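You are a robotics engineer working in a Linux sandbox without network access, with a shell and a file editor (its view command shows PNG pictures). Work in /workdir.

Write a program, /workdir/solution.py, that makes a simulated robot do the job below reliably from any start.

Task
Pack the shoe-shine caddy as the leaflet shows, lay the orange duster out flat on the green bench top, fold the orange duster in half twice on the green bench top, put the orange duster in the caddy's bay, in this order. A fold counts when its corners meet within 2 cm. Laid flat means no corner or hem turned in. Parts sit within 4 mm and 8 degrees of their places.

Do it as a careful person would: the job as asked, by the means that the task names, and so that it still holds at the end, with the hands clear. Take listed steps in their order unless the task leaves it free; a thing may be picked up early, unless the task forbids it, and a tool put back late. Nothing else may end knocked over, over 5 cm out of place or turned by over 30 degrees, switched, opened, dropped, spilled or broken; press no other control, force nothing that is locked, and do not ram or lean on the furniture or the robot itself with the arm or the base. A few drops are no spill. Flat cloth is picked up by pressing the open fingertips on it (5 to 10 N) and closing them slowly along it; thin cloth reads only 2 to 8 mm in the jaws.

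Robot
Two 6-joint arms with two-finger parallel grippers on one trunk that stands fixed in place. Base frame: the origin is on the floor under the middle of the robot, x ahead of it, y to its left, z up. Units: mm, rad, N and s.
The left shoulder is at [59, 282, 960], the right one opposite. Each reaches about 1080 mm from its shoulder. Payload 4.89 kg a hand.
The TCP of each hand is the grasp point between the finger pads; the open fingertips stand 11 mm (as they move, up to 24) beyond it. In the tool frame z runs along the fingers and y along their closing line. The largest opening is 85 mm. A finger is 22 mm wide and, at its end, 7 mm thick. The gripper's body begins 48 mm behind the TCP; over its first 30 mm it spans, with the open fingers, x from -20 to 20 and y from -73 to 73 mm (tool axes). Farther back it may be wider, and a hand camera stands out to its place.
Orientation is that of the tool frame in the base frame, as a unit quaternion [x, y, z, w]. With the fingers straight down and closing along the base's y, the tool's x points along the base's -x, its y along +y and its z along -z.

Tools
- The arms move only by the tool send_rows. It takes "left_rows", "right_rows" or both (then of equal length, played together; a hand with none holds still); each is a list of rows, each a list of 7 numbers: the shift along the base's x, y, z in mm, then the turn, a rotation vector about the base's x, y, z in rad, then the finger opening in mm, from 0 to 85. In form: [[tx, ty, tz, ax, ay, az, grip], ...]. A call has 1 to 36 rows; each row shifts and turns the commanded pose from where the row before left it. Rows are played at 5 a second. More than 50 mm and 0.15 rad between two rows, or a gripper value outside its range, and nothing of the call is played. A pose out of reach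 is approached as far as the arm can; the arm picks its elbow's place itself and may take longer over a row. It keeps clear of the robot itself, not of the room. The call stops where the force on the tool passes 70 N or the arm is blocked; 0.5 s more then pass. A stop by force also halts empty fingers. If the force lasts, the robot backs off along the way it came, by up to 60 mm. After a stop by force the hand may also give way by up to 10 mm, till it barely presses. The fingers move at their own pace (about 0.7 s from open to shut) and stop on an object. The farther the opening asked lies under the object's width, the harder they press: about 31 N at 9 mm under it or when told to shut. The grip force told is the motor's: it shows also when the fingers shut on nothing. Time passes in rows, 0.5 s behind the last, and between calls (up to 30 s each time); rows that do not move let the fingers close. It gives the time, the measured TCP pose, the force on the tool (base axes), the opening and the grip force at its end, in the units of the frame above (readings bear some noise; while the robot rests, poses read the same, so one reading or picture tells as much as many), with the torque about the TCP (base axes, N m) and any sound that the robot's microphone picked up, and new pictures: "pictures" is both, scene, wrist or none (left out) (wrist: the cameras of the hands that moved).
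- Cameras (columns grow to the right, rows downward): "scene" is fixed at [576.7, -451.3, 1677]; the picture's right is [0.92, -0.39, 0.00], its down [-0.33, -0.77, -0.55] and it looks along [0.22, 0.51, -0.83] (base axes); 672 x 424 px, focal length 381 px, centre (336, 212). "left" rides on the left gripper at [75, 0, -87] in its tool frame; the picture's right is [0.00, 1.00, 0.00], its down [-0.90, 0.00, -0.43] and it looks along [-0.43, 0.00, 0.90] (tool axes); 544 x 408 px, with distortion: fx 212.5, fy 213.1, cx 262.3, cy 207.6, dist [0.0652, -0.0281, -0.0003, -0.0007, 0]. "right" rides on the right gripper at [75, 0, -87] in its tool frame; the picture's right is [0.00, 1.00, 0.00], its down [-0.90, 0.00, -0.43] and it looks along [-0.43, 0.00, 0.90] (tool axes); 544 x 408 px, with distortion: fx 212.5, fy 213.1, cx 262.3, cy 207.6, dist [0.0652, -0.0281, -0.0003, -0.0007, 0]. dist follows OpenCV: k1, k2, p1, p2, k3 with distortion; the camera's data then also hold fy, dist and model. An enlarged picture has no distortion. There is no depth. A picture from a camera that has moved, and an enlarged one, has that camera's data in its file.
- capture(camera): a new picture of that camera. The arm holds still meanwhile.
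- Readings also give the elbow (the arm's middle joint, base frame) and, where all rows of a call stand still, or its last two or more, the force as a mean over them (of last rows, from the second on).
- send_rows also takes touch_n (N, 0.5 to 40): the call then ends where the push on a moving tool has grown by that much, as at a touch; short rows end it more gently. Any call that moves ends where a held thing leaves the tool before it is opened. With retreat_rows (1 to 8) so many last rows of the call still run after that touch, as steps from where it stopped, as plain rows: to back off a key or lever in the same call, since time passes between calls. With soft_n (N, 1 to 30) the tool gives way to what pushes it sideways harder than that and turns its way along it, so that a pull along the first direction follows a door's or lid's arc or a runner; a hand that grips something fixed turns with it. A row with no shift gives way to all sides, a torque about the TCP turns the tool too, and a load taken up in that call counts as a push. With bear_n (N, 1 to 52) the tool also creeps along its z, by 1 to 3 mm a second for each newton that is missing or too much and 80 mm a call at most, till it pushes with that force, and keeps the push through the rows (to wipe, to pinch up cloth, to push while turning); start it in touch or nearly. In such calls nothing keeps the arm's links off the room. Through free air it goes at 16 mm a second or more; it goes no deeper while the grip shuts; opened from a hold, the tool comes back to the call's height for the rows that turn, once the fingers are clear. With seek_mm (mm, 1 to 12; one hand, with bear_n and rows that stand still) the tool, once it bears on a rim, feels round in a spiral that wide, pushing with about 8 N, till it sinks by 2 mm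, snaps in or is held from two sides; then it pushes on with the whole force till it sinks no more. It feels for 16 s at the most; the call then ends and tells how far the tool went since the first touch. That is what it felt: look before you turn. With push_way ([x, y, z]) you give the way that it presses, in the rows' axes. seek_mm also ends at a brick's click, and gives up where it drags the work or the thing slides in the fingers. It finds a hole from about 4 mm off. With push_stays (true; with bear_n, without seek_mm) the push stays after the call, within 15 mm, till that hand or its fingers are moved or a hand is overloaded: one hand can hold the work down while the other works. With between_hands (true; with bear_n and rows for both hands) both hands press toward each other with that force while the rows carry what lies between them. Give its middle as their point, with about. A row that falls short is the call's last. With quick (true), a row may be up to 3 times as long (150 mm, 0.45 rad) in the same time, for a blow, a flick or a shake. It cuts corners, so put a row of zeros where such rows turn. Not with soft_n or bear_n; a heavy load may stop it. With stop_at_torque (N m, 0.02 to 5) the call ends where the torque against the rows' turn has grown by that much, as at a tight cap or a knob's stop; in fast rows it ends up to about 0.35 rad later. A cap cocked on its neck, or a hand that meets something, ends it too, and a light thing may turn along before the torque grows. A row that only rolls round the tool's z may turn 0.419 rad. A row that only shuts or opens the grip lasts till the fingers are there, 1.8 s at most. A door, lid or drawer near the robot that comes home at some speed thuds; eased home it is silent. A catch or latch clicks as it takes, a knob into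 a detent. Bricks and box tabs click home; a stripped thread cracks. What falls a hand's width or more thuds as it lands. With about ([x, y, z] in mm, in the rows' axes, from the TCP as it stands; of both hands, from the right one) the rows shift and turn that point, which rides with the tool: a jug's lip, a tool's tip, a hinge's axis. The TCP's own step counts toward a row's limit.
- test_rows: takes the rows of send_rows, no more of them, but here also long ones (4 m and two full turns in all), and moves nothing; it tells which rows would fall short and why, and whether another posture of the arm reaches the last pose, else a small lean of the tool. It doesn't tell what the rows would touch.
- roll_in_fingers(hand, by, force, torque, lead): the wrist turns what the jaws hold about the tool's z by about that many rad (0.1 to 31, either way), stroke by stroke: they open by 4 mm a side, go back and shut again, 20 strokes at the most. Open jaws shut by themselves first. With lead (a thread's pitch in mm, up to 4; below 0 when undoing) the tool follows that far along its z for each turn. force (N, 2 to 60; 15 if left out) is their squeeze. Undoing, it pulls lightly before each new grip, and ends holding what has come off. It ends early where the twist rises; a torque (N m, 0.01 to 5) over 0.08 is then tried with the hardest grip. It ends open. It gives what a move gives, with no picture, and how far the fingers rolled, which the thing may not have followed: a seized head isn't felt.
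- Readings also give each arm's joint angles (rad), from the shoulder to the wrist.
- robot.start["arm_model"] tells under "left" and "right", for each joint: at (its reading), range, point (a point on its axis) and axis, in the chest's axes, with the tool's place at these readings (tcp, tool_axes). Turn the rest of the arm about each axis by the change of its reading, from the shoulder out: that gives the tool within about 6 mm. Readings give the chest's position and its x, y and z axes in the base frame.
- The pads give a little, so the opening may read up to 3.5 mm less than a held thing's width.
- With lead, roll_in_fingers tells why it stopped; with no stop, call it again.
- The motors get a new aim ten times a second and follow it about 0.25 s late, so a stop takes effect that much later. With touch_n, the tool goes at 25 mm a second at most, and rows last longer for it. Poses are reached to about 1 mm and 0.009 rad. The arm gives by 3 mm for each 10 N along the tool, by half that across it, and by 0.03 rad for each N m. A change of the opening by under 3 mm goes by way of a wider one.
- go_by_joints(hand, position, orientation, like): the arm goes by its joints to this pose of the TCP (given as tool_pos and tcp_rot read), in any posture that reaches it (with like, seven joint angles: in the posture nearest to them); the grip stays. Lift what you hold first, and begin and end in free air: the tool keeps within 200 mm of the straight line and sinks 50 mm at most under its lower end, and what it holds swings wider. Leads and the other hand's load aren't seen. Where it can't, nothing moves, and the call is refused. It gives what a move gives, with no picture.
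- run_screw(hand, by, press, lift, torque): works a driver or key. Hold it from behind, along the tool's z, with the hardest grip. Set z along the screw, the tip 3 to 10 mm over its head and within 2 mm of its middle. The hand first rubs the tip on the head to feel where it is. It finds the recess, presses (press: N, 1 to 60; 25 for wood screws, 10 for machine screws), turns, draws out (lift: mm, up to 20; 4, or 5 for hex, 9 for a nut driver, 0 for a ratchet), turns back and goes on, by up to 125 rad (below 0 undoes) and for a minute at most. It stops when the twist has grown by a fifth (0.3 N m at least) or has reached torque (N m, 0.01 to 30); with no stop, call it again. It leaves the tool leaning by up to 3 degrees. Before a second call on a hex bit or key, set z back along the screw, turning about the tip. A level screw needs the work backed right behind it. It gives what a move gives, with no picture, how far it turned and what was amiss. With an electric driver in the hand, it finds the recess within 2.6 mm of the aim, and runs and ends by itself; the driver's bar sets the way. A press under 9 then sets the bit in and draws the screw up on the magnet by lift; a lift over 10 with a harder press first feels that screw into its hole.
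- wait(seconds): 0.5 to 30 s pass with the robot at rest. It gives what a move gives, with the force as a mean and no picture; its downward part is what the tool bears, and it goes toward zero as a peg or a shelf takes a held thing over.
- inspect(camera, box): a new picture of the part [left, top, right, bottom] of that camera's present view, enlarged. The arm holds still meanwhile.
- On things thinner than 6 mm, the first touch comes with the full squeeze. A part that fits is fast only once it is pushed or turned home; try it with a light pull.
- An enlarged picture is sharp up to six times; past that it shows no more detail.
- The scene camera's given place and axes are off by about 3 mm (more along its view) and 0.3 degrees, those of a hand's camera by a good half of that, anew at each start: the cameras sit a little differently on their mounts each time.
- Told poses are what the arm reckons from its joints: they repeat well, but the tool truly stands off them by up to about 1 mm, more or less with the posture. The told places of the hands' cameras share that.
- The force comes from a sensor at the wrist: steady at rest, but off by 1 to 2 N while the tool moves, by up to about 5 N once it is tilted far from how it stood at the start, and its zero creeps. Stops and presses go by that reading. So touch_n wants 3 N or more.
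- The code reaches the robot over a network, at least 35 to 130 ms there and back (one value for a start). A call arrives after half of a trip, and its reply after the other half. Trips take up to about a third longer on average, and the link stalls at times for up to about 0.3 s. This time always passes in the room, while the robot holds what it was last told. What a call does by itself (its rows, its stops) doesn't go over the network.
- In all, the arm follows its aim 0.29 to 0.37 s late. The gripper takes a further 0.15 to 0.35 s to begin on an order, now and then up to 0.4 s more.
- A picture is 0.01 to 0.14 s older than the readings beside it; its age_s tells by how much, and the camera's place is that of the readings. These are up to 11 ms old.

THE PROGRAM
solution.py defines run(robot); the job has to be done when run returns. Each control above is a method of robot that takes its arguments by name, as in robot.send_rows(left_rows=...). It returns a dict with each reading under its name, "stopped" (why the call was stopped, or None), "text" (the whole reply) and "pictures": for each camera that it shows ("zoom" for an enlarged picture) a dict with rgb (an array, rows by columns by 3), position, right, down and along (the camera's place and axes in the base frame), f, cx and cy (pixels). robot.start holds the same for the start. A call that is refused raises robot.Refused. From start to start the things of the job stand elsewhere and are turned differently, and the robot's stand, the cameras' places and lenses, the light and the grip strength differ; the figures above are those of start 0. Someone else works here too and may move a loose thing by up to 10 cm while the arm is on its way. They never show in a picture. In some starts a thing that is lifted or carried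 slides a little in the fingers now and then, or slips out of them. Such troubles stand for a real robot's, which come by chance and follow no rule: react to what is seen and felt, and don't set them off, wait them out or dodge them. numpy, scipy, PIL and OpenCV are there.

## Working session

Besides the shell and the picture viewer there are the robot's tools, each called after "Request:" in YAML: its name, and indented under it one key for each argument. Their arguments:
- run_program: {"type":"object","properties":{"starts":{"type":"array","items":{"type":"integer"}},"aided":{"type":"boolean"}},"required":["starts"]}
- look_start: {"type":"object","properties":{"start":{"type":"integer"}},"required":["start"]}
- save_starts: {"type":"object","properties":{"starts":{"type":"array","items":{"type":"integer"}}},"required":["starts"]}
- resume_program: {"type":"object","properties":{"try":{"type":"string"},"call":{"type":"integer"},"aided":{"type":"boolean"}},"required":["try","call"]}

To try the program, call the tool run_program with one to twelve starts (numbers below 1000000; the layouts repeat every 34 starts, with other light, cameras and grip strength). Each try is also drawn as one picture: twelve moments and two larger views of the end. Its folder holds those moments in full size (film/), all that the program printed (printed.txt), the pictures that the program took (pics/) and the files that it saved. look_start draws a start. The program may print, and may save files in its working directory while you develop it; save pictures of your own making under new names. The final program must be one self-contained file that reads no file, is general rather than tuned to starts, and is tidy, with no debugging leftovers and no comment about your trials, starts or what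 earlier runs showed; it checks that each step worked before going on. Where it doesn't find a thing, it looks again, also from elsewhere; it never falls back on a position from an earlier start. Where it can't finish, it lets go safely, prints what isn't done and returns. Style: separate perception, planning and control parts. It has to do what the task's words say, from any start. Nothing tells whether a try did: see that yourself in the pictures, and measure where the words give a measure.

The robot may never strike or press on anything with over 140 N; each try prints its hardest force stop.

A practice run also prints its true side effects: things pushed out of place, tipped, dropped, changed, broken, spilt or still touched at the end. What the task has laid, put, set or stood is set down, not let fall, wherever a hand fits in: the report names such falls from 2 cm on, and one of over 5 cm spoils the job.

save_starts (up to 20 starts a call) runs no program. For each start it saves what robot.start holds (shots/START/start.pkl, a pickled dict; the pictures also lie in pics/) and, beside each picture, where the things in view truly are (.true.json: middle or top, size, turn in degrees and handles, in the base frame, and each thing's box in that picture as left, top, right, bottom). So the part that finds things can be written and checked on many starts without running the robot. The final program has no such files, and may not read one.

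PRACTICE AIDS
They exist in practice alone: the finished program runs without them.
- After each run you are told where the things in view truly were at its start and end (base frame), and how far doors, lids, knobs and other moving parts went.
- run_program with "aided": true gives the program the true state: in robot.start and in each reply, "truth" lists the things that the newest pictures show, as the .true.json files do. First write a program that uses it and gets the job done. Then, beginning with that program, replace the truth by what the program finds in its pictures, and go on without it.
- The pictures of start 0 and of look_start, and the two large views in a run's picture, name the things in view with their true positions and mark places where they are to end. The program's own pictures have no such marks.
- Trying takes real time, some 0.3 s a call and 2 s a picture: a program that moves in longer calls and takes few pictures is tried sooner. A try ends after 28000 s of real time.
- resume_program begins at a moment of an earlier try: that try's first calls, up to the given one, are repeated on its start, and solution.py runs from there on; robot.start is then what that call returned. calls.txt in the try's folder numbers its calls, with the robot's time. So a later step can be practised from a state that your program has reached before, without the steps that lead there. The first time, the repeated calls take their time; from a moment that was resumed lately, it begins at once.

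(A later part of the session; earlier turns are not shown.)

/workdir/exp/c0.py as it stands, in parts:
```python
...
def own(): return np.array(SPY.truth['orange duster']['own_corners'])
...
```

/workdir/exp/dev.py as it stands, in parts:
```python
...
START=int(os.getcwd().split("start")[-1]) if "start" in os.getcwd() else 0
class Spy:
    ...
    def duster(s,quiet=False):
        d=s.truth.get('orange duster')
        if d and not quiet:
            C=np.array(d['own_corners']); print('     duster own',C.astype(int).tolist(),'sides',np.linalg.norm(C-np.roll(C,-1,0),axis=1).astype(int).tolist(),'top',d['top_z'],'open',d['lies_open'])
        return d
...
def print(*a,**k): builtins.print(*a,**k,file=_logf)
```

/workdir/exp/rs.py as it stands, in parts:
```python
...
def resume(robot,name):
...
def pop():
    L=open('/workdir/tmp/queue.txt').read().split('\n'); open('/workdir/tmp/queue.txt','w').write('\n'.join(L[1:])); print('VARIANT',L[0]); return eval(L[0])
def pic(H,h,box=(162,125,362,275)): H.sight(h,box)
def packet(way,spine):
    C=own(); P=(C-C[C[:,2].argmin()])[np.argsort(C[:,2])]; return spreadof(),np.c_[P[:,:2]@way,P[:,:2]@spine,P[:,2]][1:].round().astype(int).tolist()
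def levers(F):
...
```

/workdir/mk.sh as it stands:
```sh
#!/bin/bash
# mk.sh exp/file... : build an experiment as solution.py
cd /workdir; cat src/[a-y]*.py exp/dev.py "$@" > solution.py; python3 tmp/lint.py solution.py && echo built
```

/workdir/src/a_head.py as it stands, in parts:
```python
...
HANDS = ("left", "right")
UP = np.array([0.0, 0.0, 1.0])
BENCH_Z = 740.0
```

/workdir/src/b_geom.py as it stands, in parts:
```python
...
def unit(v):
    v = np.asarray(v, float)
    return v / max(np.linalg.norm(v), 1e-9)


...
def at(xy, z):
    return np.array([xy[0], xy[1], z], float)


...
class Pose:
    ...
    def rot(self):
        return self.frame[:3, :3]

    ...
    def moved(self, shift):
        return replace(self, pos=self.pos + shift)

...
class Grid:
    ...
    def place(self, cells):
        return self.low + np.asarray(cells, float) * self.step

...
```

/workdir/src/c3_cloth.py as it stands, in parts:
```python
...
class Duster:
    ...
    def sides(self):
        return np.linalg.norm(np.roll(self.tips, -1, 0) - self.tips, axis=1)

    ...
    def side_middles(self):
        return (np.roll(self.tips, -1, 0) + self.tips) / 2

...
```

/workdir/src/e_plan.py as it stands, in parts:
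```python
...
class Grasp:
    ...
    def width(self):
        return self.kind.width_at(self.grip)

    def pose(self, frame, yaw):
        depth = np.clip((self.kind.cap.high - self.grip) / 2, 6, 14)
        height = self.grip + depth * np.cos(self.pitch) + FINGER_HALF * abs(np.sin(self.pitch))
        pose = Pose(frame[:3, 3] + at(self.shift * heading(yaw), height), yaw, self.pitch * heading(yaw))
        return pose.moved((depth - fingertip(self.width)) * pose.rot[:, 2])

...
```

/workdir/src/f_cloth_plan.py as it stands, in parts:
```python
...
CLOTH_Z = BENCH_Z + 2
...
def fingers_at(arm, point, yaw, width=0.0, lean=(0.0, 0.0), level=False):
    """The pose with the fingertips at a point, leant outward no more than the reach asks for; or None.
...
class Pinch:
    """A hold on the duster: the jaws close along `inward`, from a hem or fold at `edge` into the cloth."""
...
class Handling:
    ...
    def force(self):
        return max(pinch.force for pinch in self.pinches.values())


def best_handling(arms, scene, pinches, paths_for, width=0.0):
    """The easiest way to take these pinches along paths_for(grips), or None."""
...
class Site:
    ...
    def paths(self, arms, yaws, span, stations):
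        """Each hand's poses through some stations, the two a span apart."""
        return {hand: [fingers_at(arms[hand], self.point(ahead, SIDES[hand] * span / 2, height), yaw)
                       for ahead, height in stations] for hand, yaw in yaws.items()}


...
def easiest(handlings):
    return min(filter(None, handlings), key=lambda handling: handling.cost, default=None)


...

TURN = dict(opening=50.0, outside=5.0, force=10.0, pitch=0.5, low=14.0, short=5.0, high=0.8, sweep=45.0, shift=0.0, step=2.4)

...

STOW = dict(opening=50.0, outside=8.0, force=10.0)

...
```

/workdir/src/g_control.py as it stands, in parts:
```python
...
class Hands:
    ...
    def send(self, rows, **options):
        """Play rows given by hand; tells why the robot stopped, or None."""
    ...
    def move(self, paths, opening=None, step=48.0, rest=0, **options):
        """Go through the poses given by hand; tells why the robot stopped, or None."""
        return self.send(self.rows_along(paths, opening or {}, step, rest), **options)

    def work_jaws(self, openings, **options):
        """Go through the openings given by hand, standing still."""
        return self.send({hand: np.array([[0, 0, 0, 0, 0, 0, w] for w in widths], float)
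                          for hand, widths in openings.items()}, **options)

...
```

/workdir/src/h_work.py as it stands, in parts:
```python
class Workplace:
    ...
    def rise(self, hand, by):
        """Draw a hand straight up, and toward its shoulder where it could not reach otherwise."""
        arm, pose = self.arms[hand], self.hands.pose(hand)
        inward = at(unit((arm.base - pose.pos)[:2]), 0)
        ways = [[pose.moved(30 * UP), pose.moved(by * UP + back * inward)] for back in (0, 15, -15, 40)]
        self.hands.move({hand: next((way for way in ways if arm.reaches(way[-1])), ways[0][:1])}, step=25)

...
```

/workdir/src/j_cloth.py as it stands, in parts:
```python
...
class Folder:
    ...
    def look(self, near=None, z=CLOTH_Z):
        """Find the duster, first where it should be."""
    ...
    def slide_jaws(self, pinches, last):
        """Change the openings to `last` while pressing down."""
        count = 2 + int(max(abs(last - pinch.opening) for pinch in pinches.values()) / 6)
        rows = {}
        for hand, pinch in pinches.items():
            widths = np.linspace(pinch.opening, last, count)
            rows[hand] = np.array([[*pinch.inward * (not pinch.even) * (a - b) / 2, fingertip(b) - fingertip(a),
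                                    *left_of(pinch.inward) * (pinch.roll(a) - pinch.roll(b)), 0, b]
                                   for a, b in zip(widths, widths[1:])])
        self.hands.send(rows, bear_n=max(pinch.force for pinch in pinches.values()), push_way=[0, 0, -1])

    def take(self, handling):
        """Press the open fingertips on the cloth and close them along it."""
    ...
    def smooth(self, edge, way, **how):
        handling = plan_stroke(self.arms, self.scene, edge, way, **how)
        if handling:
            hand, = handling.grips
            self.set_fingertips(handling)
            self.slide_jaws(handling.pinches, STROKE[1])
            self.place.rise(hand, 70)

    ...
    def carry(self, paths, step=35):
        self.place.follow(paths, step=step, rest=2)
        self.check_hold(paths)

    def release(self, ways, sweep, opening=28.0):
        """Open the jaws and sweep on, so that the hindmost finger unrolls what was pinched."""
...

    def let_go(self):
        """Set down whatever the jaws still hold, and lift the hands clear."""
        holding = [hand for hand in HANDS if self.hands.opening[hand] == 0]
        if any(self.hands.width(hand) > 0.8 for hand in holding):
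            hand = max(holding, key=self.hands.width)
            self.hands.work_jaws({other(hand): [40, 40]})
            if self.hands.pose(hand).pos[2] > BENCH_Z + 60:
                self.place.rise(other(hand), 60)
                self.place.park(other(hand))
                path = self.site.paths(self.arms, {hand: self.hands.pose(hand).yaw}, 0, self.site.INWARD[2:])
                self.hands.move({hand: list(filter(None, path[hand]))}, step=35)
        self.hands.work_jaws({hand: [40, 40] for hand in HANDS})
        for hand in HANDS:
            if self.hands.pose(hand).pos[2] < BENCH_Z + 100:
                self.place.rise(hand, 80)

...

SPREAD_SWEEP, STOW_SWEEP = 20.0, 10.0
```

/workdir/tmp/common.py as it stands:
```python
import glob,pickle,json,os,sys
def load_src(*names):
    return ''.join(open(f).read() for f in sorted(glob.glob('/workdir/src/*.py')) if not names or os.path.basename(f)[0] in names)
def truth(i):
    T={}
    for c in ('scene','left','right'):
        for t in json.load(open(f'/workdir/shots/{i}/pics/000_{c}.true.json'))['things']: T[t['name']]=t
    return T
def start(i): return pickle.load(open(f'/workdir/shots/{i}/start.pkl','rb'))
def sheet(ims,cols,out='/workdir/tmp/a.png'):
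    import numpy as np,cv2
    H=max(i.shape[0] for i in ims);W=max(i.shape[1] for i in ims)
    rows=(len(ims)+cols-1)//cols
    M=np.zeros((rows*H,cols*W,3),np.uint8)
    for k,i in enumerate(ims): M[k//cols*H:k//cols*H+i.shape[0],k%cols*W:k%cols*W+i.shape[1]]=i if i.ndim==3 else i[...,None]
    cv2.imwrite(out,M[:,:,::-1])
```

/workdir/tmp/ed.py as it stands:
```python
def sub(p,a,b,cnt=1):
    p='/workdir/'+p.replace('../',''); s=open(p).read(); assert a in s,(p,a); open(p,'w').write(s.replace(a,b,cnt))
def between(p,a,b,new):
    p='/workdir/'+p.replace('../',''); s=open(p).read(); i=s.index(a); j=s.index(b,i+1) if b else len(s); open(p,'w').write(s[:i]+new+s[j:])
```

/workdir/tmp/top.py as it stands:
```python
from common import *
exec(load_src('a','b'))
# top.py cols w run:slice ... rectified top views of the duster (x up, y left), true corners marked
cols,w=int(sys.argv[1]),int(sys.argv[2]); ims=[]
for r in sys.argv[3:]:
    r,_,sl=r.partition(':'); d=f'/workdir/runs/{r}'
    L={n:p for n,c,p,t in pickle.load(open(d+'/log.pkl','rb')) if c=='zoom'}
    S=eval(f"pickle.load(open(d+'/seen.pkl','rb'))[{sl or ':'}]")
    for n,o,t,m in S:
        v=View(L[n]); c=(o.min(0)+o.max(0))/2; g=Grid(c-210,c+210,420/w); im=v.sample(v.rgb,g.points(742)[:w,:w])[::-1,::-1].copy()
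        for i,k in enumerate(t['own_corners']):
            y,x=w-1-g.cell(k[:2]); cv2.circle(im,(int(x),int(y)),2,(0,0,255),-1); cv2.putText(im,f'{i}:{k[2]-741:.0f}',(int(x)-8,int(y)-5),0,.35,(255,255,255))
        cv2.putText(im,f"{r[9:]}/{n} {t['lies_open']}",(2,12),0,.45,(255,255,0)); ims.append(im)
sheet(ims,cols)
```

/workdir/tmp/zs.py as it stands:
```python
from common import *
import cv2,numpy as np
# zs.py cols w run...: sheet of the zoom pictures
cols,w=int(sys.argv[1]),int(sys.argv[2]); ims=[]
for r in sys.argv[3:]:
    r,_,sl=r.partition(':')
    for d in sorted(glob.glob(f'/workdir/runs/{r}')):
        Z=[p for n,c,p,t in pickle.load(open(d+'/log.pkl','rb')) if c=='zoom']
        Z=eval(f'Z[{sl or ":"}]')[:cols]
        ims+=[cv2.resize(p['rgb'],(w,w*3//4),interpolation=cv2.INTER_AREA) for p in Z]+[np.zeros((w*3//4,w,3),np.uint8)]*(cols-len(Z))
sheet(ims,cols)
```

View /workdir/tmp/a.png

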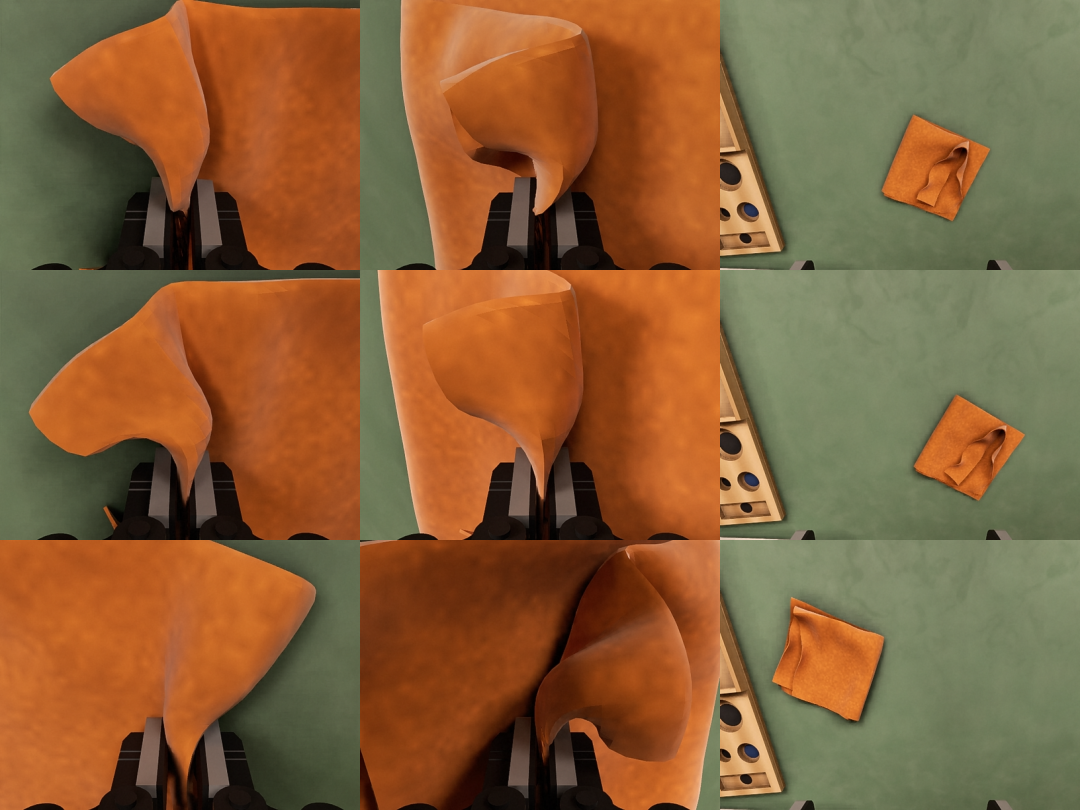

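```bash
cd /workdir/tmp; python3 - <<'E'
from ed import *
between('src/f_cloth_plan.py','TURN = dict(','STOW = dict(','''TURN = dict(opening=60.0, outside=5.0, force=14.0, pitch=0.0, low=9.0, short=5.0, high=0.9, sweep=0.0, shift=0.0, step=2.0, over=0.0)


def plan_second_fold(arms, scene, duster, spine):
    """One hand lifts both layers by a short end, lays the free half down and draws the other back over it."""
    def handling(hand, start, end):
        way, middle, length = unit(start - end), (start + end) / 2 + TURN["shift"] * spine, np.linalg.norm(end - start)
        pinch = Pinch(start + TURN["shift"] * spine, -way, TURN["opening"], TURN["outside"], TURN["force"], step=TURN["step"])
        free, quarter = length - pinch.taken, length / 4
        flap = free - 2 * quarter - TURN["short"]
        stations = [(2 * quarter - pinch.taken, 40), (quarter, 140), (quarter + 35, free + 35), (quarter - 10, free - 5),
                    (0, free - quarter - 5), (-quarter - 25, flap - 15)]
        stations += [(flap * np.sin(turn) - quarter, TURN["low"] + TURN["high"] * flap * np.cos(turn)) for turn in (0, 0.5, 1.0)]
        stations += [(flap - quarter + TURN["over"], TURN["low"] + 18), (flap - quarter, TURN["low"])]
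        return best_handling(arms, scene, {hand: pinch}, lambda grips: {
            hand: [fingers_at(arms[hand], at(middle + ahead * way, BENCH_Z + height), grips[hand].yaw,
                              lean=TURN["pitch"] * way * (i > 6)) for i, (ahead, height) in enumerate(stations)]})

    ends = duster.side_middles[int(duster.sides[1] < duster.sides[0])::2]
    return easiest(handling(hand, *pair) for hand in HANDS for pair in (ends, ends[::-1])[TURN.get("ends", slice(None))])


''')
sub('src/j_cloth.py','''    def let_go(self):''','''    def unpinch(self, handling):
        """Open the jaws as they were closed, so that the ruck between them lies down again, and lift them."""
        pinches = handling.pinches
        self.hands.send({hand: np.array([[*-pinch.inward * pinch.opening / 8, 0, 0, 0, 0, share * pinch.opening]
                                         for share in (0.3, 0.55, 0.8, 1.05)]) for hand, pinch in pinches.items()})
        self.hands.move({hand: [self.hands.pose(hand).moved(30 * UP)] for hand in pinches}, step=15)
        for hand in pinches:
            self.place.rise(hand, 60)

    def let_go(self):''')
E
cd /workdir; cat > exp/x1.py <<'E'
def experiment(robot):
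    F=resume(robot,f'024_start{START}'); H=F.hands; TURN.update(pop()); spine=unit(np.array([-.88,.48]))
    d=F.look(F.site.middle)
    hd=plan_second_fold(F.arms,F.scene,d,spine); (h,p),=hd.pinches.items(); way=-p.inward
    F.take(hd); P=hd.paths[h]; F.carry({h:P[:3]},step=25); print('hang',H.width(h)); F.carry({h:P[3:7]},step=25); pic(H,h,(0,0,544,408))
    C=own(); print('free end',[(int((c[:2]-d.middle)@way),int((c[:2]-d.middle)@spine)) for c in C if c[2]<760])
    F.carry({h:P[7:]},step=20); pic(H,h,(102,90,422,330)); print('laid',H.width(h),H.force(h))
    F.unpinch(hd); d=F.look(d.middle); print('FOLD2',*packet(way,spine),way)
E
cat > tmp/queue.txt <<'E'
dict(ends=slice(0,1))
dict(ends=slice(1,2))
dict(ends=slice(0,1),opening=52,force=11,step=1.2,pitch=.2,over=8)
E
./mk.sh exp/c0.py exp/rs.py exp/x1.py
```

```text
built
```

Request:
resume_program:
  try: "026_start2"
  call: 95
  aided: true

```text
start 2: the program ran to its end; ended at 261 s after 18 calls; force stops 0; side effects: none; picture: runs/039_start2/film.png
truly, at the start (base frame, mm): black wax tin middle [794.0, -361.0, 753.0], turned -137.0 degrees; brown wax tin middle [656.0, -253.0, 753.0], turned -10.0 degrees; cream wax tin middle [1048.0, -280.0, 753.0], turned -107.0 degrees; black dauber middle [892.0, -260.0, 768.0], turned 122.0 degrees; brown dauber middle [695.0, -320.0, 768.0], turned 143.0 degrees; cream dauber middle [676.0, -435.0, 768.0], turned 160.0 degrees; blue cream pot middle [750.0, -489.0, 763.0], turned -116.0 degrees; red cream pot middle [625.0, -330.0, 763.0], turned 87.0 degrees; black buffing brush middle [774.0, -265.0, 758.0], turned 3.0 degrees; brown buffing brush middle [920.0, -412.0, 758.0], turned 37.0 degrees; orange duster middle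 [789.0, 240.0, 755.0], its own corners [[868.0, 308.0, 745.0], [863.0, 229.0, 741.0], [800.0, 120.0, 774.0], [672.0, 299.0, 745.0]], 37% lying open; green bench top top [930.0, 100.0, 740.0], turned -90.0 degrees; caddy's bay top [702.0, -10.0, 752.0], turned -90.0 degrees; shoe-shine caddy middle [795.0, -10.0, 758.0], turned -90.0 degrees
truly, at the end (base frame, mm): black wax tin middle [794.0, -361.0, 753.0], turned -137.0 degrees; brown wax tin middle [656.0, -253.0, 753.0], turned -10.0 degrees; cream wax tin middle [1048.0, -280.0, 753.0], turned -107.0 degrees; black dauber middle [892.0, -260.0, 768.0], turned 122.0 degrees; brown dauber middle [695.0, -320.0, 768.0], turned 143.0 degrees; cream dauber middle [676.0, -435.0, 768.0], turned 160.0 degrees; blue cream pot middle [750.0, -489.0, 763.0], turned -116.0 degrees; red cream pot middle [625.0, -330.0, 763.0], turned 87.0 degrees; black buffing brush middle [774.0, -265.0, 758.0], turned 3.0 degrees; brown buffing brush middle [920.0, -412.0, 758.0], turned 37.0 degrees; orange duster middle [834.0, 355.0, 747.0], its own corners [[864.0, 257.0, 741.0], [862.0, 288.0, 745.0], [859.0, 291.0, 746.0], [840.0, 258.0, 741.0]], 29% lying open; green bench top top [930.0, 100.0, 740.0], turned -90.0 degrees; caddy's bay top [702.0, -10.0, 752.0], turned -90.0 degrees
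```

Request:
resume_program:
  try: "026_start2"
  call: 95
  aided: true

```text
start 2: the program ran to its end; ended at 262 s after 18 calls; force stops 0; side effects: none; picture: runs/040_start2/film.png
truly, at the start (base frame, mm): black wax tin middle [794.0, -361.0, 753.0], turned -137.0 degrees; brown wax tin middle [656.0, -253.0, 753.0], turned -10.0 degrees; cream wax tin middle [1048.0, -280.0, 753.0], turned -107.0 degrees; black dauber middle [892.0, -260.0, 768.0], turned 122.0 degrees; brown dauber middle [695.0, -320.0, 768.0], turned 143.0 degrees; cream dauber middle [676.0, -435.0, 768.0], turned 160.0 degrees; blue cream pot middle [750.0, -489.0, 763.0], turned -116.0 degrees; red cream pot middle [625.0, -330.0, 763.0], turned 87.0 degrees; black buffing brush middle [774.0, -265.0, 758.0], turned 3.0 degrees; brown buffing brush middle [920.0, -412.0, 758.0], turned 37.0 degrees; orange duster middle [789.0, 240.0, 755.0], its own corners [[868.0, 308.0, 745.0], [863.0, 229.0, 741.0], [800.0, 120.0, 774.0], [672.0, 299.0, 745.0]], 37% lying open; green bench top top [930.0, 100.0, 740.0], turned -90.0 degrees; caddy's bay top [702.0, -10.0, 752.0], turned -90.0 degrees; shoe-shine caddy middle [795.0, -10.0, 758.0], turned -90.0 degrees
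truly, at the end (base frame, mm): black wax tin middle [794.0, -361.0, 753.0], turned -137.0 degrees; brown wax tin middle [656.0, -253.0, 753.0], turned -10.0 degrees; cream wax tin middle [1048.0, -280.0, 753.0], turned -107.0 degrees; black dauber middle [892.0, -260.0, 768.0], turned 122.0 degrees; brown dauber middle [695.0, -320.0, 768.0], turned 143.0 degrees; cream dauber middle [676.0, -435.0, 768.0], turned 160.0 degrees; blue cream pot middle [750.0, -489.0, 763.0], turned -116.0 degrees; red cream pot middle [625.0, -330.0, 763.0], turned 87.0 degrees; black buffing brush middle [774.0, -265.0, 758.0], turned 3.0 degrees; brown buffing brush middle [920.0, -412.0, 758.0], turned 37.0 degrees; orange duster middle [828.0, 372.0, 749.0], its own corners [[879.0, 371.0, 754.0], [909.0, 408.0, 744.0], [857.0, 399.0, 741.0], [781.0, 422.0, 770.0]], 30% lying open; green bench top top [930.0, 100.0, 740.0], turned -90.0 degrees; caddy's bay top [702.0, -10.0, 752.0], turned -90.0 degrees
```

Request:
resume_program:
  try: "026_start2"
  call: 95
  aided: true

```text
start 2: the program ran to its end; ended at 263 s after 18 calls; force stops 0; side effects: none; picture: runs/041_start2/film.png
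truly, at the start (base frame, mm): black wax tin middle [794.0, -361.0, 753.0], turned -137.0 degrees; brown wax tin middle [656.0, -253.0, 753.0], turned -10.0 degrees; cream wax tin middle [1048.0, -280.0, 753.0], turned -107.0 degrees; black dauber middle [892.0, -260.0, 768.0], turned 122.0 degrees; brown dauber middle [695.0, -320.0, 768.0], turned 143.0 degrees; cream dauber middle [676.0, -435.0, 768.0], turned 160.0 degrees; blue cream pot middle [750.0, -489.0, 763.0], turned -116.0 degrees; red cream pot middle [625.0, -330.0, 763.0], turned 87.0 degrees; black buffing brush middle [774.0, -265.0, 758.0], turned 3.0 degrees; brown buffing brush middle [920.0, -412.0, 758.0], turned 37.0 degrees; orange duster middle [789.0, 240.0, 755.0], its own corners [[868.0, 308.0, 745.0], [863.0, 229.0, 741.0], [800.0, 120.0, 774.0], [672.0, 299.0, 745.0]], 37% lying open; green bench top top [930.0, 100.0, 740.0], turned -90.0 degrees; caddy's bay top [702.0, -10.0, 752.0], turned -90.0 degrees; shoe-shine caddy middle [795.0, -10.0, 758.0], turned -90.0 degrees
truly, at the end (base frame, mm): black wax tin middle [794.0, -361.0, 753.0], turned -137.0 degrees; brown wax tin middle [656.0, -253.0, 753.0], turned -10.0 degrees; cream wax tin middle [1048.0, -280.0, 753.0], turned -107.0 degrees; black dauber middle [892.0, -260.0, 768.0], turned 122.0 degrees; brown dauber middle [695.0, -320.0, 768.0], turned 143.0 degrees; cream dauber middle [676.0, -435.0, 768.0], turned 160.0 degrees; blue cream pot middle [750.0, -489.0, 763.0], turned -116.0 degrees; red cream pot middle [625.0, -330.0, 763.0], turned 87.0 degrees; black buffing brush middle [774.0, -265.0, 758.0], turned 3.0 degrees; brown buffing brush middle [920.0, -412.0, 758.0], turned 37.0 degrees; orange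 duster middle [825.0, 344.0, 747.0], its own corners [[846.0, 239.0, 742.0], [852.0, 280.0, 756.0], [840.0, 274.0, 746.0], [821.0, 243.0, 741.0]], 31% lying open; green bench top top [930.0, 100.0, 740.0], turned -90.0 degrees; caddy's bay top [702.0, -10.0, 752.0], turned -90.0 degrees
```

```bash
cd /workdir; cat runs/0{39,40,41}_start2/dev.txt | grep -v "^real\|share 0.53\|pinched"; python3 tmp/zs.py 3 360 '039_start2:1:' '040_start2:1:' '041_start2:1:'
```

```text
VARIANT dict(ends=slice(0,1))
[8 243] closed w18.0 g17 F14
hang 17.2
free end [(67, -76), (76, -54)]
laid 17.2 [ 0.1 -0.3  0.2]
[18 261] seen share 0.30/0.29 top 767 [145 135 142 143 200 199]   -:0.9 -:0.5 -:0.4 0:0.2 3:0.1
FOLD2 corner spread 38 [[10, 22, 0], [-27, 17, 4], [-28, 21, 5]] [-0.5 -0.9]
VARIANT dict(ends=slice(1,2))
[8 245] closed w12.8 g20 F15
hang 12.4
free end [(86, -44), (54, -2)]
laid 12.4 [ 0.1 -0.6  0.4]
[18 262] seen share 0.31/0.3 top 772 [150 101 192 127 217 190]   -:0.6 -:0.3 -:0.3 1:0.1 -:0.1
FOLD2 corner spread 131 [[32, -41, 3], [-15, -33, 13], [-15, 78, 29]] [0.5 0.9]
VARIANT dict(ends=slice(0,1),opening=52,force=11,step=1.2,pitch=.2,over=8)
[8 245] closed w7.2 g14 F14
hang 6.0
free end [(91, -69), (99, -46)]
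laid 6.0 [ 0.2 -1.   0.1]
[18 263] seen share 0.31/0.31 top 772 [152 128 154 141 206 201]   -:0.7 -:0.6 -:0.3 0:0.2 3:0.1
FOLD2 corner spread 51 [[-8, -24, 1], [-36, -2, 5], [-47, -9, 15]] [-0.5 -0.9]
```

View /workdir/tmp/a.png

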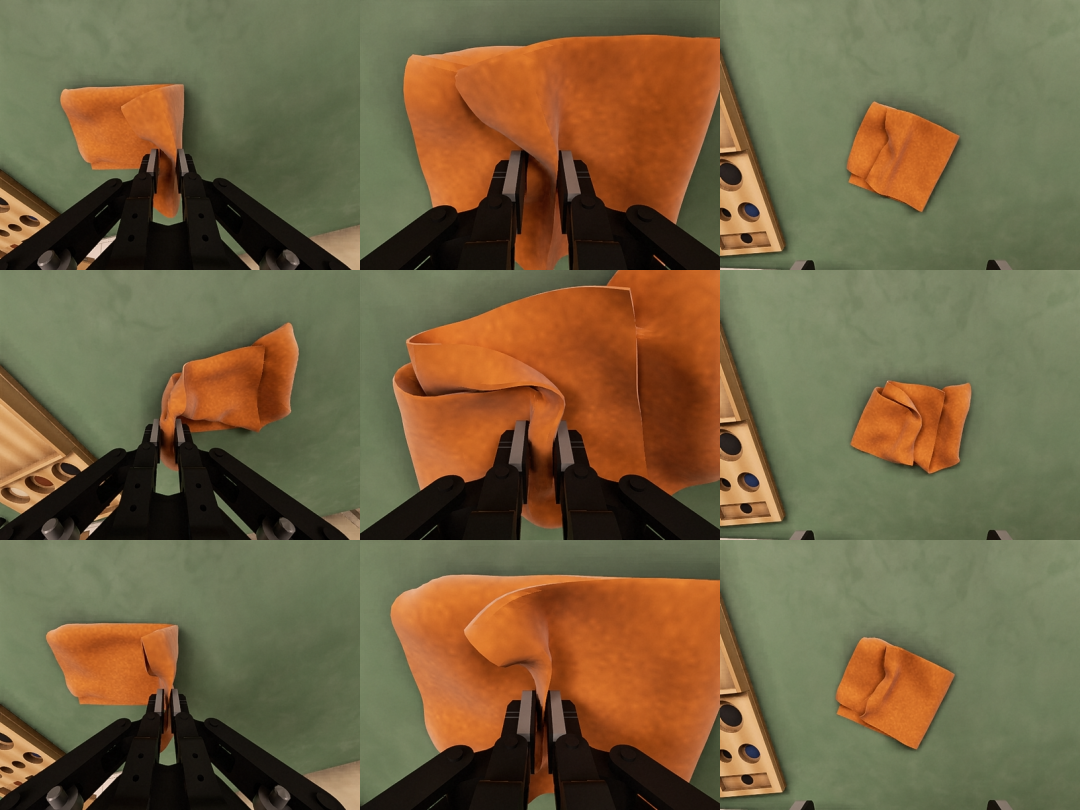

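```bash
cd /workdir/tmp; cp ../src/f_cloth_plan.py f_sfold_backup.py; python3 - <<'E'
from ed import *
between('src/f_cloth_plan.py','TURN = dict(','STOW = dict(','''TURN = dict(opening=51.0, outside=5.0, force=11.0, pitch=0.5, low=14.0, short=5.0, high=0.8, sweep=45.0, shift=0.0, step=1.2)


def plan_second_fold(arms, scene, duster, spine):
    """One hand takes both layers at a short end and turns it over like a page."""
    def handling(hand, start, end):
        way, half = unit(end - start), np.linalg.norm(end - start) / 2
        start = start + TURN["shift"] * spine
        pinch = Pinch(start, way, TURN["opening"], TURN["outside"], TURN["force"], step=TURN["step"])
        radius = half - pinch.taken
        stations = [(half - radius * np.cos(np.pi * share) - TURN["short"] * share,
                     (TURN["low"] - 2) * share + TURN["high"] * radius * np.sin(np.pi * share), TURN["pitch"] * share)
                    for share in np.linspace(0, 1, 9)[1:]]
        return best_handling(arms, scene, {hand: pinch}, lambda grips: {
            hand: [fingers_at(arms[hand], at(start + ahead * way, CLOTH_Z + height), grips[hand].yaw, lean=-pitch * way)
                   for ahead, height, pitch in stations]})

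    ends = duster.side_middles[int(duster.sides[1] < duster.sides[0])::2]
    ends = ends[np.argsort(ends[:, 1])]
    return easiest(handling(hand, *pair) for hand in HANDS for pair in (ends, ends[::-1])[TURN.get("ends", slice(None))])


''')
E
cd /workdir; cat > exp/x1.py <<'E'
def experiment(robot):
    F=resume(robot,f'024_start{START}'); H=F.hands; TURN.update(pop()); spine=unit(np.array([-.88,.48]))
    d=F.look(F.site.middle); L=d.sides.reshape(2,2).mean(0).max()
    hd=plan_second_fold(F.arms,F.scene,d,spine); (h,p),=hd.pinches.items(); way=p.inward
    F.take(hd); P=hd.paths[h]; F.carry({h:P[:1]},step=25); print('lifted',H.width(h)); F.carry({h:P[1:]},step=25); print('laid',H.width(h))
    if TURN['sweep']: F.release({h:way},TURN['sweep'],22)
    else: H.work_jaws({h:[26,26]}); H.move({h:[H.pose(h).moved(-45*H.pose(h).rot[:,2])]},step=15); F.place.rise(h,50)
    d=F.look(d.middle); print('FOLD2',*packet(way,spine),way)
    F.smooth(p.edge+L*way,way); d=F.look(d.middle); print('SMOOTH',*packet(way,spine))
    F.smooth(p.edge+L*way-(45+TURN['shift'])*spine,way); d=F.look(d.middle); print('SMOOTH',*packet(way,spine))
E
cat > tmp/queue.txt <<'E'
dict(ends=slice(0,1),sweep=0,pitch=.8,shift=12)
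dict(ends=slice(1,2),sweep=0,pitch=.8,shift=12)
dict(ends=slice(0,1),shift=20)
dict(ends=slice(1,2),shift=20)
E
./mk.sh exp/c0.py exp/rs.py exp/x1.py
```

```text
built
```

Request:
resume_program:
  try: "026_start2"
  call: 95
  aided: true

```text
start 2: the program ran to its end; ended at 298 s after 31 calls; force stops 0; side effects: none; picture: runs/042_start2/film.png
truly, at the start (base frame, mm): black wax tin middle [794.0, -361.0, 753.0], turned -137.0 degrees; brown wax tin middle [656.0, -253.0, 753.0], turned -10.0 degrees; cream wax tin middle [1048.0, -280.0, 753.0], turned -107.0 degrees; black dauber middle [892.0, -260.0, 768.0], turned 122.0 degrees; brown dauber middle [695.0, -320.0, 768.0], turned 143.0 degrees; cream dauber middle [676.0, -435.0, 768.0], turned 160.0 degrees; blue cream pot middle [750.0, -489.0, 763.0], turned -116.0 degrees; red cream pot middle [625.0, -330.0, 763.0], turned 87.0 degrees; black buffing brush middle [774.0, -265.0, 758.0], turned 3.0 degrees; brown buffing brush middle [920.0, -412.0, 758.0], turned 37.0 degrees; orange duster middle [789.0, 240.0, 755.0], its own corners [[868.0, 308.0, 745.0], [863.0, 229.0, 741.0], [800.0, 120.0, 774.0], [672.0, 299.0, 745.0]], 37% lying open; green bench top top [930.0, 100.0, 740.0], turned -90.0 degrees; caddy's bay top [702.0, -10.0, 752.0], turned -90.0 degrees; shoe-shine caddy middle [795.0, -10.0, 758.0], turned -90.0 degrees
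truly, at the end (base frame, mm): black wax tin middle [794.0, -361.0, 753.0], turned -137.0 degrees; brown wax tin middle [656.0, -253.0, 753.0], turned -10.0 degrees; cream wax tin middle [1048.0, -280.0, 753.0], turned -107.0 degrees; black dauber middle [892.0, -260.0, 768.0], turned 122.0 degrees; brown dauber middle [695.0, -320.0, 768.0], turned 143.0 degrees; cream dauber middle [676.0, -435.0, 768.0], turned 160.0 degrees; blue cream pot middle [750.0, -489.0, 763.0], turned -116.0 degrees; red cream pot middle [625.0, -330.0, 763.0], turned 87.0 degrees; black buffing brush middle [774.0, -265.0, 758.0], turned 3.0 degrees; brown buffing brush middle [920.0, -412.0, 758.0], turned 37.0 degrees; orange duster middle [878.0, 446.0, 744.0], its own corners [[970.0, 476.0, 742.0], [964.0, 477.0, 749.0], [959.0, 474.0, 749.0], [962.0, 471.0, 741.0]], 28% lying open; green bench top top [930.0, 100.0, 740.0], turned -90.0 degrees; caddy's bay top [702.0, -10.0, 752.0], turned -90.0 degrees
```

Request:
resume_program:
  try: "026_start2"
  call: 95
  aided: true

```text
start 2: the program ran to its end; ended at 289 s after 31 calls; force stops 0; side effects: none; picture: runs/043_start2/film.png
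truly, at the start (base frame, mm): black wax tin middle [794.0, -361.0, 753.0], turned -137.0 degrees; brown wax tin middle [656.0, -253.0, 753.0], turned -10.0 degrees; cream wax tin middle [1048.0, -280.0, 753.0], turned -107.0 degrees; black dauber middle [892.0, -260.0, 768.0], turned 122.0 degrees; brown dauber middle [695.0, -320.0, 768.0], turned 143.0 degrees; cream dauber middle [676.0, -435.0, 768.0], turned 160.0 degrees; blue cream pot middle [750.0, -489.0, 763.0], turned -116.0 degrees; red cream pot middle [625.0, -330.0, 763.0], turned 87.0 degrees; black buffing brush middle [774.0, -265.0, 758.0], turned 3.0 degrees; brown buffing brush middle [920.0, -412.0, 758.0], turned 37.0 degrees; orange duster middle [789.0, 240.0, 755.0], its own corners [[868.0, 308.0, 745.0], [863.0, 229.0, 741.0], [800.0, 120.0, 774.0], [672.0, 299.0, 745.0]], 37% lying open; green bench top top [930.0, 100.0, 740.0], turned -90.0 degrees; caddy's bay top [702.0, -10.0, 752.0], turned -90.0 degrees; shoe-shine caddy middle [795.0, -10.0, 758.0], turned -90.0 degrees
truly, at the end (base frame, mm): black wax tin middle [794.0, -361.0, 753.0], turned -137.0 degrees; brown wax tin middle [656.0, -253.0, 753.0], turned -10.0 degrees; cream wax tin middle [1048.0, -280.0, 753.0], turned -107.0 degrees; black dauber middle [892.0, -260.0, 768.0], turned 122.0 degrees; brown dauber middle [695.0, -320.0, 768.0], turned 143.0 degrees; cream dauber middle [676.0, -435.0, 768.0], turned 160.0 degrees; blue cream pot middle [750.0, -489.0, 763.0], turned -116.0 degrees; red cream pot middle [625.0, -330.0, 763.0], turned 87.0 degrees; black buffing brush middle [774.0, -265.0, 758.0], turned 3.0 degrees; brown buffing brush middle [920.0, -412.0, 758.0], turned 37.0 degrees; orange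 duster middle [780.0, 283.0, 747.0], its own corners [[806.0, 184.0, 751.0], [812.0, 196.0, 741.0], [802.0, 192.0, 741.0], [770.0, 328.0, 766.0]], 28% lying open; green bench top top [930.0, 100.0, 740.0], turned -90.0 degrees; caddy's bay top [702.0, -10.0, 752.0], turned -90.0 degrees; shoe-shine caddy middle [795.0, -10.0, 758.0], turned -90.0 degrees
```

Request:
resume_program:
  try: "026_start2"
  call: 95
  aided: true

```text
start 2: the program ran to its end; ended at 295 s after 30 calls; force stops 0; side effects: none; picture: runs/044_start2/film.png
truly, at the start (base frame, mm): black wax tin middle [794.0, -361.0, 753.0], turned -137.0 degrees; brown wax tin middle [656.0, -253.0, 753.0], turned -10.0 degrees; cream wax tin middle [1048.0, -280.0, 753.0], turned -107.0 degrees; black dauber middle [892.0, -260.0, 768.0], turned 122.0 degrees; brown dauber middle [695.0, -320.0, 768.0], turned 143.0 degrees; cream dauber middle [676.0, -435.0, 768.0], turned 160.0 degrees; blue cream pot middle [750.0, -489.0, 763.0], turned -116.0 degrees; red cream pot middle [625.0, -330.0, 763.0], turned 87.0 degrees; black buffing brush middle [774.0, -265.0, 758.0], turned 3.0 degrees; brown buffing brush middle [920.0, -412.0, 758.0], turned 37.0 degrees; orange duster middle [789.0, 240.0, 755.0], its own corners [[868.0, 308.0, 745.0], [863.0, 229.0, 741.0], [800.0, 120.0, 774.0], [672.0, 299.0, 745.0]], 37% lying open; green bench top top [930.0, 100.0, 740.0], turned -90.0 degrees; caddy's bay top [702.0, -10.0, 752.0], turned -90.0 degrees; shoe-shine caddy middle [795.0, -10.0, 758.0], turned -90.0 degrees
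truly, at the end (base frame, mm): black wax tin middle [794.0, -361.0, 753.0], turned -137.0 degrees; brown wax tin middle [656.0, -253.0, 753.0], turned -10.0 degrees; cream wax tin middle [1048.0, -280.0, 753.0], turned -107.0 degrees; black dauber middle [892.0, -260.0, 768.0], turned 122.0 degrees; brown dauber middle [695.0, -320.0, 768.0], turned 143.0 degrees; cream dauber middle [676.0, -435.0, 768.0], turned 160.0 degrees; blue cream pot middle [750.0, -489.0, 763.0], turned -116.0 degrees; red cream pot middle [625.0, -330.0, 763.0], turned 87.0 degrees; black buffing brush middle [774.0, -265.0, 758.0], turned 3.0 degrees; brown buffing brush middle [920.0, -412.0, 758.0], turned 37.0 degrees; orange duster middle [879.0, 445.0, 744.0], its own corners [[971.0, 475.0, 743.0], [963.0, 476.0, 750.0], [958.0, 474.0, 749.0], [963.0, 470.0, 741.0]], 28% lying open; green bench top top [930.0, 100.0, 740.0], turned -90.0 degrees; caddy's bay top [702.0, -10.0, 752.0], turned -90.0 degrees
```

Request:
resume_program:
  try: "026_start2"
  call: 95
  aided: true

```text
start 2: the program ran to its end; ended at 289 s after 30 calls; force stops 0; side effects: none; picture: runs/045_start2/film.png
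truly, at the start (base frame, mm): black wax tin middle [794.0, -361.0, 753.0], turned -137.0 degrees; brown wax tin middle [656.0, -253.0, 753.0], turned -10.0 degrees; cream wax tin middle [1048.0, -280.0, 753.0], turned -107.0 degrees; black dauber middle [892.0, -260.0, 768.0], turned 122.0 degrees; brown dauber middle [695.0, -320.0, 768.0], turned 143.0 degrees; cream dauber middle [676.0, -435.0, 768.0], turned 160.0 degrees; blue cream pot middle [750.0, -489.0, 763.0], turned -116.0 degrees; red cream pot middle [625.0, -330.0, 763.0], turned 87.0 degrees; black buffing brush middle [774.0, -265.0, 758.0], turned 3.0 degrees; brown buffing brush middle [920.0, -412.0, 758.0], turned 37.0 degrees; orange duster middle [789.0, 240.0, 755.0], its own corners [[868.0, 308.0, 745.0], [863.0, 229.0, 741.0], [800.0, 120.0, 774.0], [672.0, 299.0, 745.0]], 37% lying open; green bench top top [930.0, 100.0, 740.0], turned -90.0 degrees; caddy's bay top [702.0, -10.0, 752.0], turned -90.0 degrees; shoe-shine caddy middle [795.0, -10.0, 758.0], turned -90.0 degrees
truly, at the end (base frame, mm): black wax tin middle [794.0, -361.0, 753.0], turned -137.0 degrees; brown wax tin middle [656.0, -253.0, 753.0], turned -10.0 degrees; cream wax tin middle [1048.0, -280.0, 753.0], turned -107.0 degrees; black dauber middle [892.0, -260.0, 768.0], turned 122.0 degrees; brown dauber middle [695.0, -320.0, 768.0], turned 143.0 degrees; cream dauber middle [676.0, -435.0, 768.0], turned 160.0 degrees; blue cream pot middle [750.0, -489.0, 763.0], turned -116.0 degrees; red cream pot middle [625.0, -330.0, 763.0], turned 87.0 degrees; black buffing brush middle [774.0, -265.0, 758.0], turned 3.0 degrees; brown buffing brush middle [920.0, -412.0, 758.0], turned 37.0 degrees; orange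 duster middle [767.0, 259.0, 745.0], its own corners [[797.0, 167.0, 747.0], [798.0, 177.0, 741.0], [791.0, 173.0, 741.0], [810.0, 187.0, 745.0]], 28% lying open; green bench top top [930.0, 100.0, 740.0], turned -90.0 degrees; caddy's bay top [702.0, -10.0, 752.0], turned -90.0 degrees; shoe-shine caddy middle [795.0, -10.0, 758.0], turned -90.0 degrees
```

```bash
cd /workdir; cat runs/0{42,43,44,45}_start2/dev.txt | grep -v "^real\|seen share\|pinched"; sed -i 's/g=Grid(c-210,c+210,420\/w)/R=210 if np.ptp(o,axis=0).max()>230 else 125; g=Grid(c-R,c+R,2*R\/w)/' tmp/top.py; python3 tmp/top.py 6 220 042_start2:1: 043_start2:1: 044_start2:1: 045_start2:1:
```

```text
VARIANT dict(ends=slice(0,1),sweep=0,pitch=.8,shift=12)
[8 247] closed w8.0 g14 F11
lifted 6.4
laid 6.0
FOLD2 corner spread 17 [[9, -3, 1], [6, 6, 7], [0, 7, 12]] [0.5 0.9]
SMOOTH corner spread 17 [[9, -3, 1], [6, 6, 7], [0, 6, 12]]
SMOOTH corner spread 13 [[8, -5, 1], [6, 1, 8], [1, 4, 8]]
VARIANT dict(ends=slice(1,2),sweep=0,pitch=.8,shift=12)
[8 244] closed w5.2 g14 F11
lifted 3.2
laid 2.8
FOLD2 corner spread 151 [[8, 5, 0], [-110, 98, 21], [6, 2, 27]] [-0.5 -0.9]
SMOOTH corner spread 141 [[9, 5, 0], [7, 3, 25], [-93, 100, 28]]
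SMOOTH corner spread 149 [[8, 7, 0], [13, 0, 10], [-97, 100, 25]]
VARIANT dict(ends=slice(0,1),shift=20)
[8 244] closed w6.8 g17 F12
lifted 5.6
laid 5.6
FOLD2 corner spread 21 [[9, -3, 1], [6, 9, 5], [0, 9, 16]] [0.5 0.9]
SMOOTH corner spread 20 [[8, -4, 1], [5, 6, 7], [0, 8, 15]]
SMOOTH corner spread 14 [[8, -5, 2], [1, 6, 8], [5, 3, 9]]
VARIANT dict(ends=slice(1,2),shift=20)
[8 244] closed w8.0 g18 F10
lifted 4.0
laid 3.6
FOLD2 corner spread 30 [[7, 2, 0], [-22, -4, 8], [6, -6, 17]] [-0.5 -0.9]
SMOOTH corner spread 31 [[6, 3, 0], [-23, -3, 6], [8, -5, 11]]
SMOOTH corner spread 24 [[7, 4, 0], [-14, -6, 4], [9, -4, 6]]
```

View /workdir/tmp/a.png

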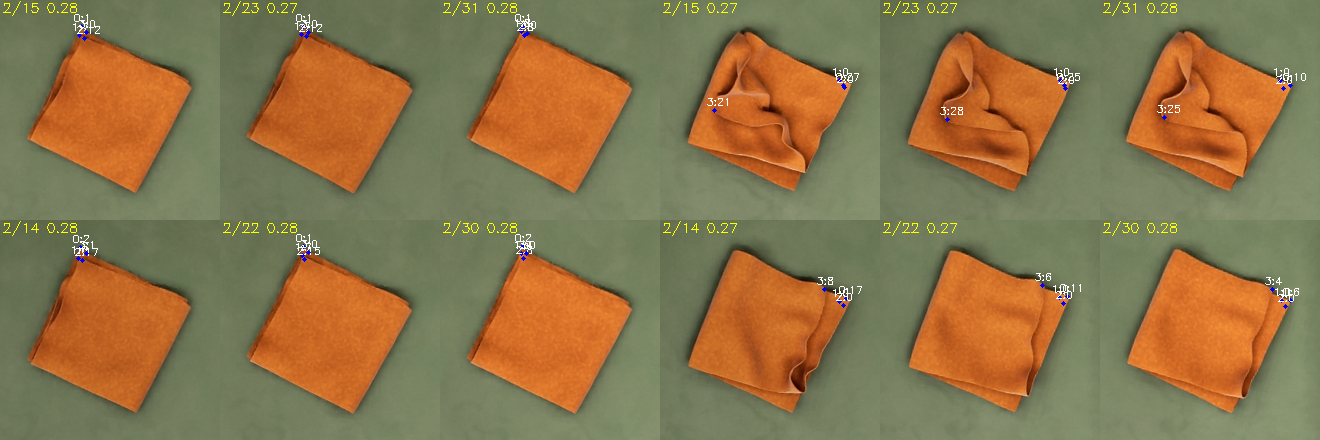

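```bash
cd /workdir; python3 tmp/top.py 2 640 042_start2:0:1 026_start2:0:1
```

```text
(no output)
```

View /workdir/tmp/a.png

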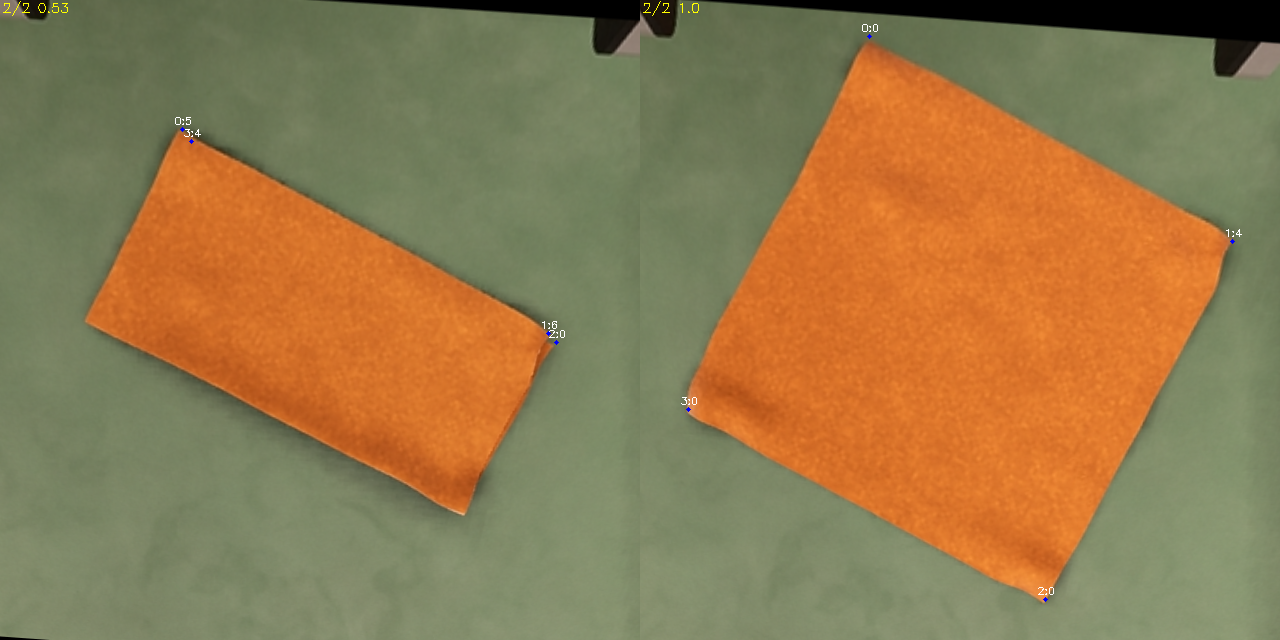

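```bash
cd /workdir; sed -i 's/for pinch in pinches.values()) \/ 6)/for pinch in pinches.values()) \/ FINE)/' src/j_cloth.py; sed -i 's/^SPREAD_SWEEP, STOW_SWEEP = 20.0, 10.0/SPREAD_SWEEP, STOW_SWEEP = 20.0, 10.0\nFINE = 6/' src/j_cloth.py
cat > exp/x1.py <<'E'
def experiment(robot):
    global FINE
    F=resume(robot,f'024_start{START}'); H=F.hands; TURN.update(pop()); spine=unit(np.array([-.88,.48])); FINE=TURN.get('fine',6)
    d=F.look(F.site.middle); levers(F)
    for e in (1,0):
        TURN['ends']=slice(e,e+1)
        hd=plan_second_fold(F.arms,F.scene,d,spine); (h,p),=hd.pinches.items(); way=p.inward
        F.take(hd); pic(H,h,(122,110,402,320)); q=H.pose(h); F.carry({h:hd.paths[h][:2]},step=25); print('  END',e,'lifted',H.width(h)); pic(H,h,(122,110,402,320))
        H.move({h:[q.moved(5*UP)]}); F.unpinch(hd)
E
cat > tmp/queue.txt <<'E'
dict(opening=56,force=11,step=1.2,fine=3.6)
dict(opening=56,force=24,step=1.2,fine=3.6)
dict(opening=64,force=24,step=1.6,fine=3.6)
dict(opening=51,force=24,step=0.3,fine=3.6)
E
./mk.sh exp/c0.py exp/rs.py exp/x1.py
```

```text
built
```

Request:
resume_program:
  try: "026_start2"
  call: 95
  aided: true

```text
start 2: the program ran to its end; ended at 274 s after 30 calls; force stops 0; side effects: none; picture: runs/046_start2/film.png
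truly, at the start (base frame, mm): black wax tin middle [794.0, -361.0, 753.0], turned -137.0 degrees; brown wax tin middle [656.0, -253.0, 753.0], turned -10.0 degrees; cream wax tin middle [1048.0, -280.0, 753.0], turned -107.0 degrees; black dauber middle [892.0, -260.0, 768.0], turned 122.0 degrees; brown dauber middle [695.0, -320.0, 768.0], turned 143.0 degrees; cream dauber middle [676.0, -435.0, 768.0], turned 160.0 degrees; blue cream pot middle [750.0, -489.0, 763.0], turned -116.0 degrees; red cream pot middle [625.0, -330.0, 763.0], turned 87.0 degrees; black buffing brush middle [774.0, -265.0, 758.0], turned 3.0 degrees; brown buffing brush middle [920.0, -412.0, 758.0], turned 37.0 degrees; orange duster middle [789.0, 240.0, 755.0], its own corners [[868.0, 308.0, 745.0], [863.0, 229.0, 741.0], [800.0, 120.0, 774.0], [672.0, 299.0, 745.0]], 37% lying open; green bench top top [930.0, 100.0, 740.0], turned -90.0 degrees; caddy's bay top [702.0, -10.0, 752.0], turned -90.0 degrees; shoe-shine caddy middle [795.0, -10.0, 758.0], turned -90.0 degrees
truly, at the end (base frame, mm): black wax tin middle [794.0, -361.0, 753.0], turned -137.0 degrees; brown wax tin middle [656.0, -253.0, 753.0], turned -10.0 degrees; cream wax tin middle [1048.0, -280.0, 753.0], turned -107.0 degrees; black dauber middle [892.0, -260.0, 768.0], turned 122.0 degrees; brown dauber middle [695.0, -320.0, 768.0], turned 143.0 degrees; cream dauber middle [676.0, -435.0, 768.0], turned 160.0 degrees; blue cream pot middle [750.0, -489.0, 763.0], turned -116.0 degrees; red cream pot middle [625.0, -330.0, 763.0], turned 87.0 degrees; black buffing brush middle [774.0, -265.0, 758.0], turned 3.0 degrees; brown buffing brush middle [920.0, -412.0, 758.0], turned 37.0 degrees; orange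 duster middle [831.0, 356.0, 744.0], its own corners [[949.0, 444.0, 741.0], [820.0, 214.0, 755.0], [808.0, 210.0, 741.0], [945.0, 444.0, 741.0]], 48% lying open; green bench top top [930.0, 100.0, 740.0], turned -90.0 degrees; caddy's bay top [702.0, -10.0, 752.0], turned -90.0 degrees; shoe-shine caddy middle [795.0, -10.0, 758.0], turned -90.0 degrees; leaflet middle [1124.0, 19.0, 873.0], turned -98.0 degrees
```

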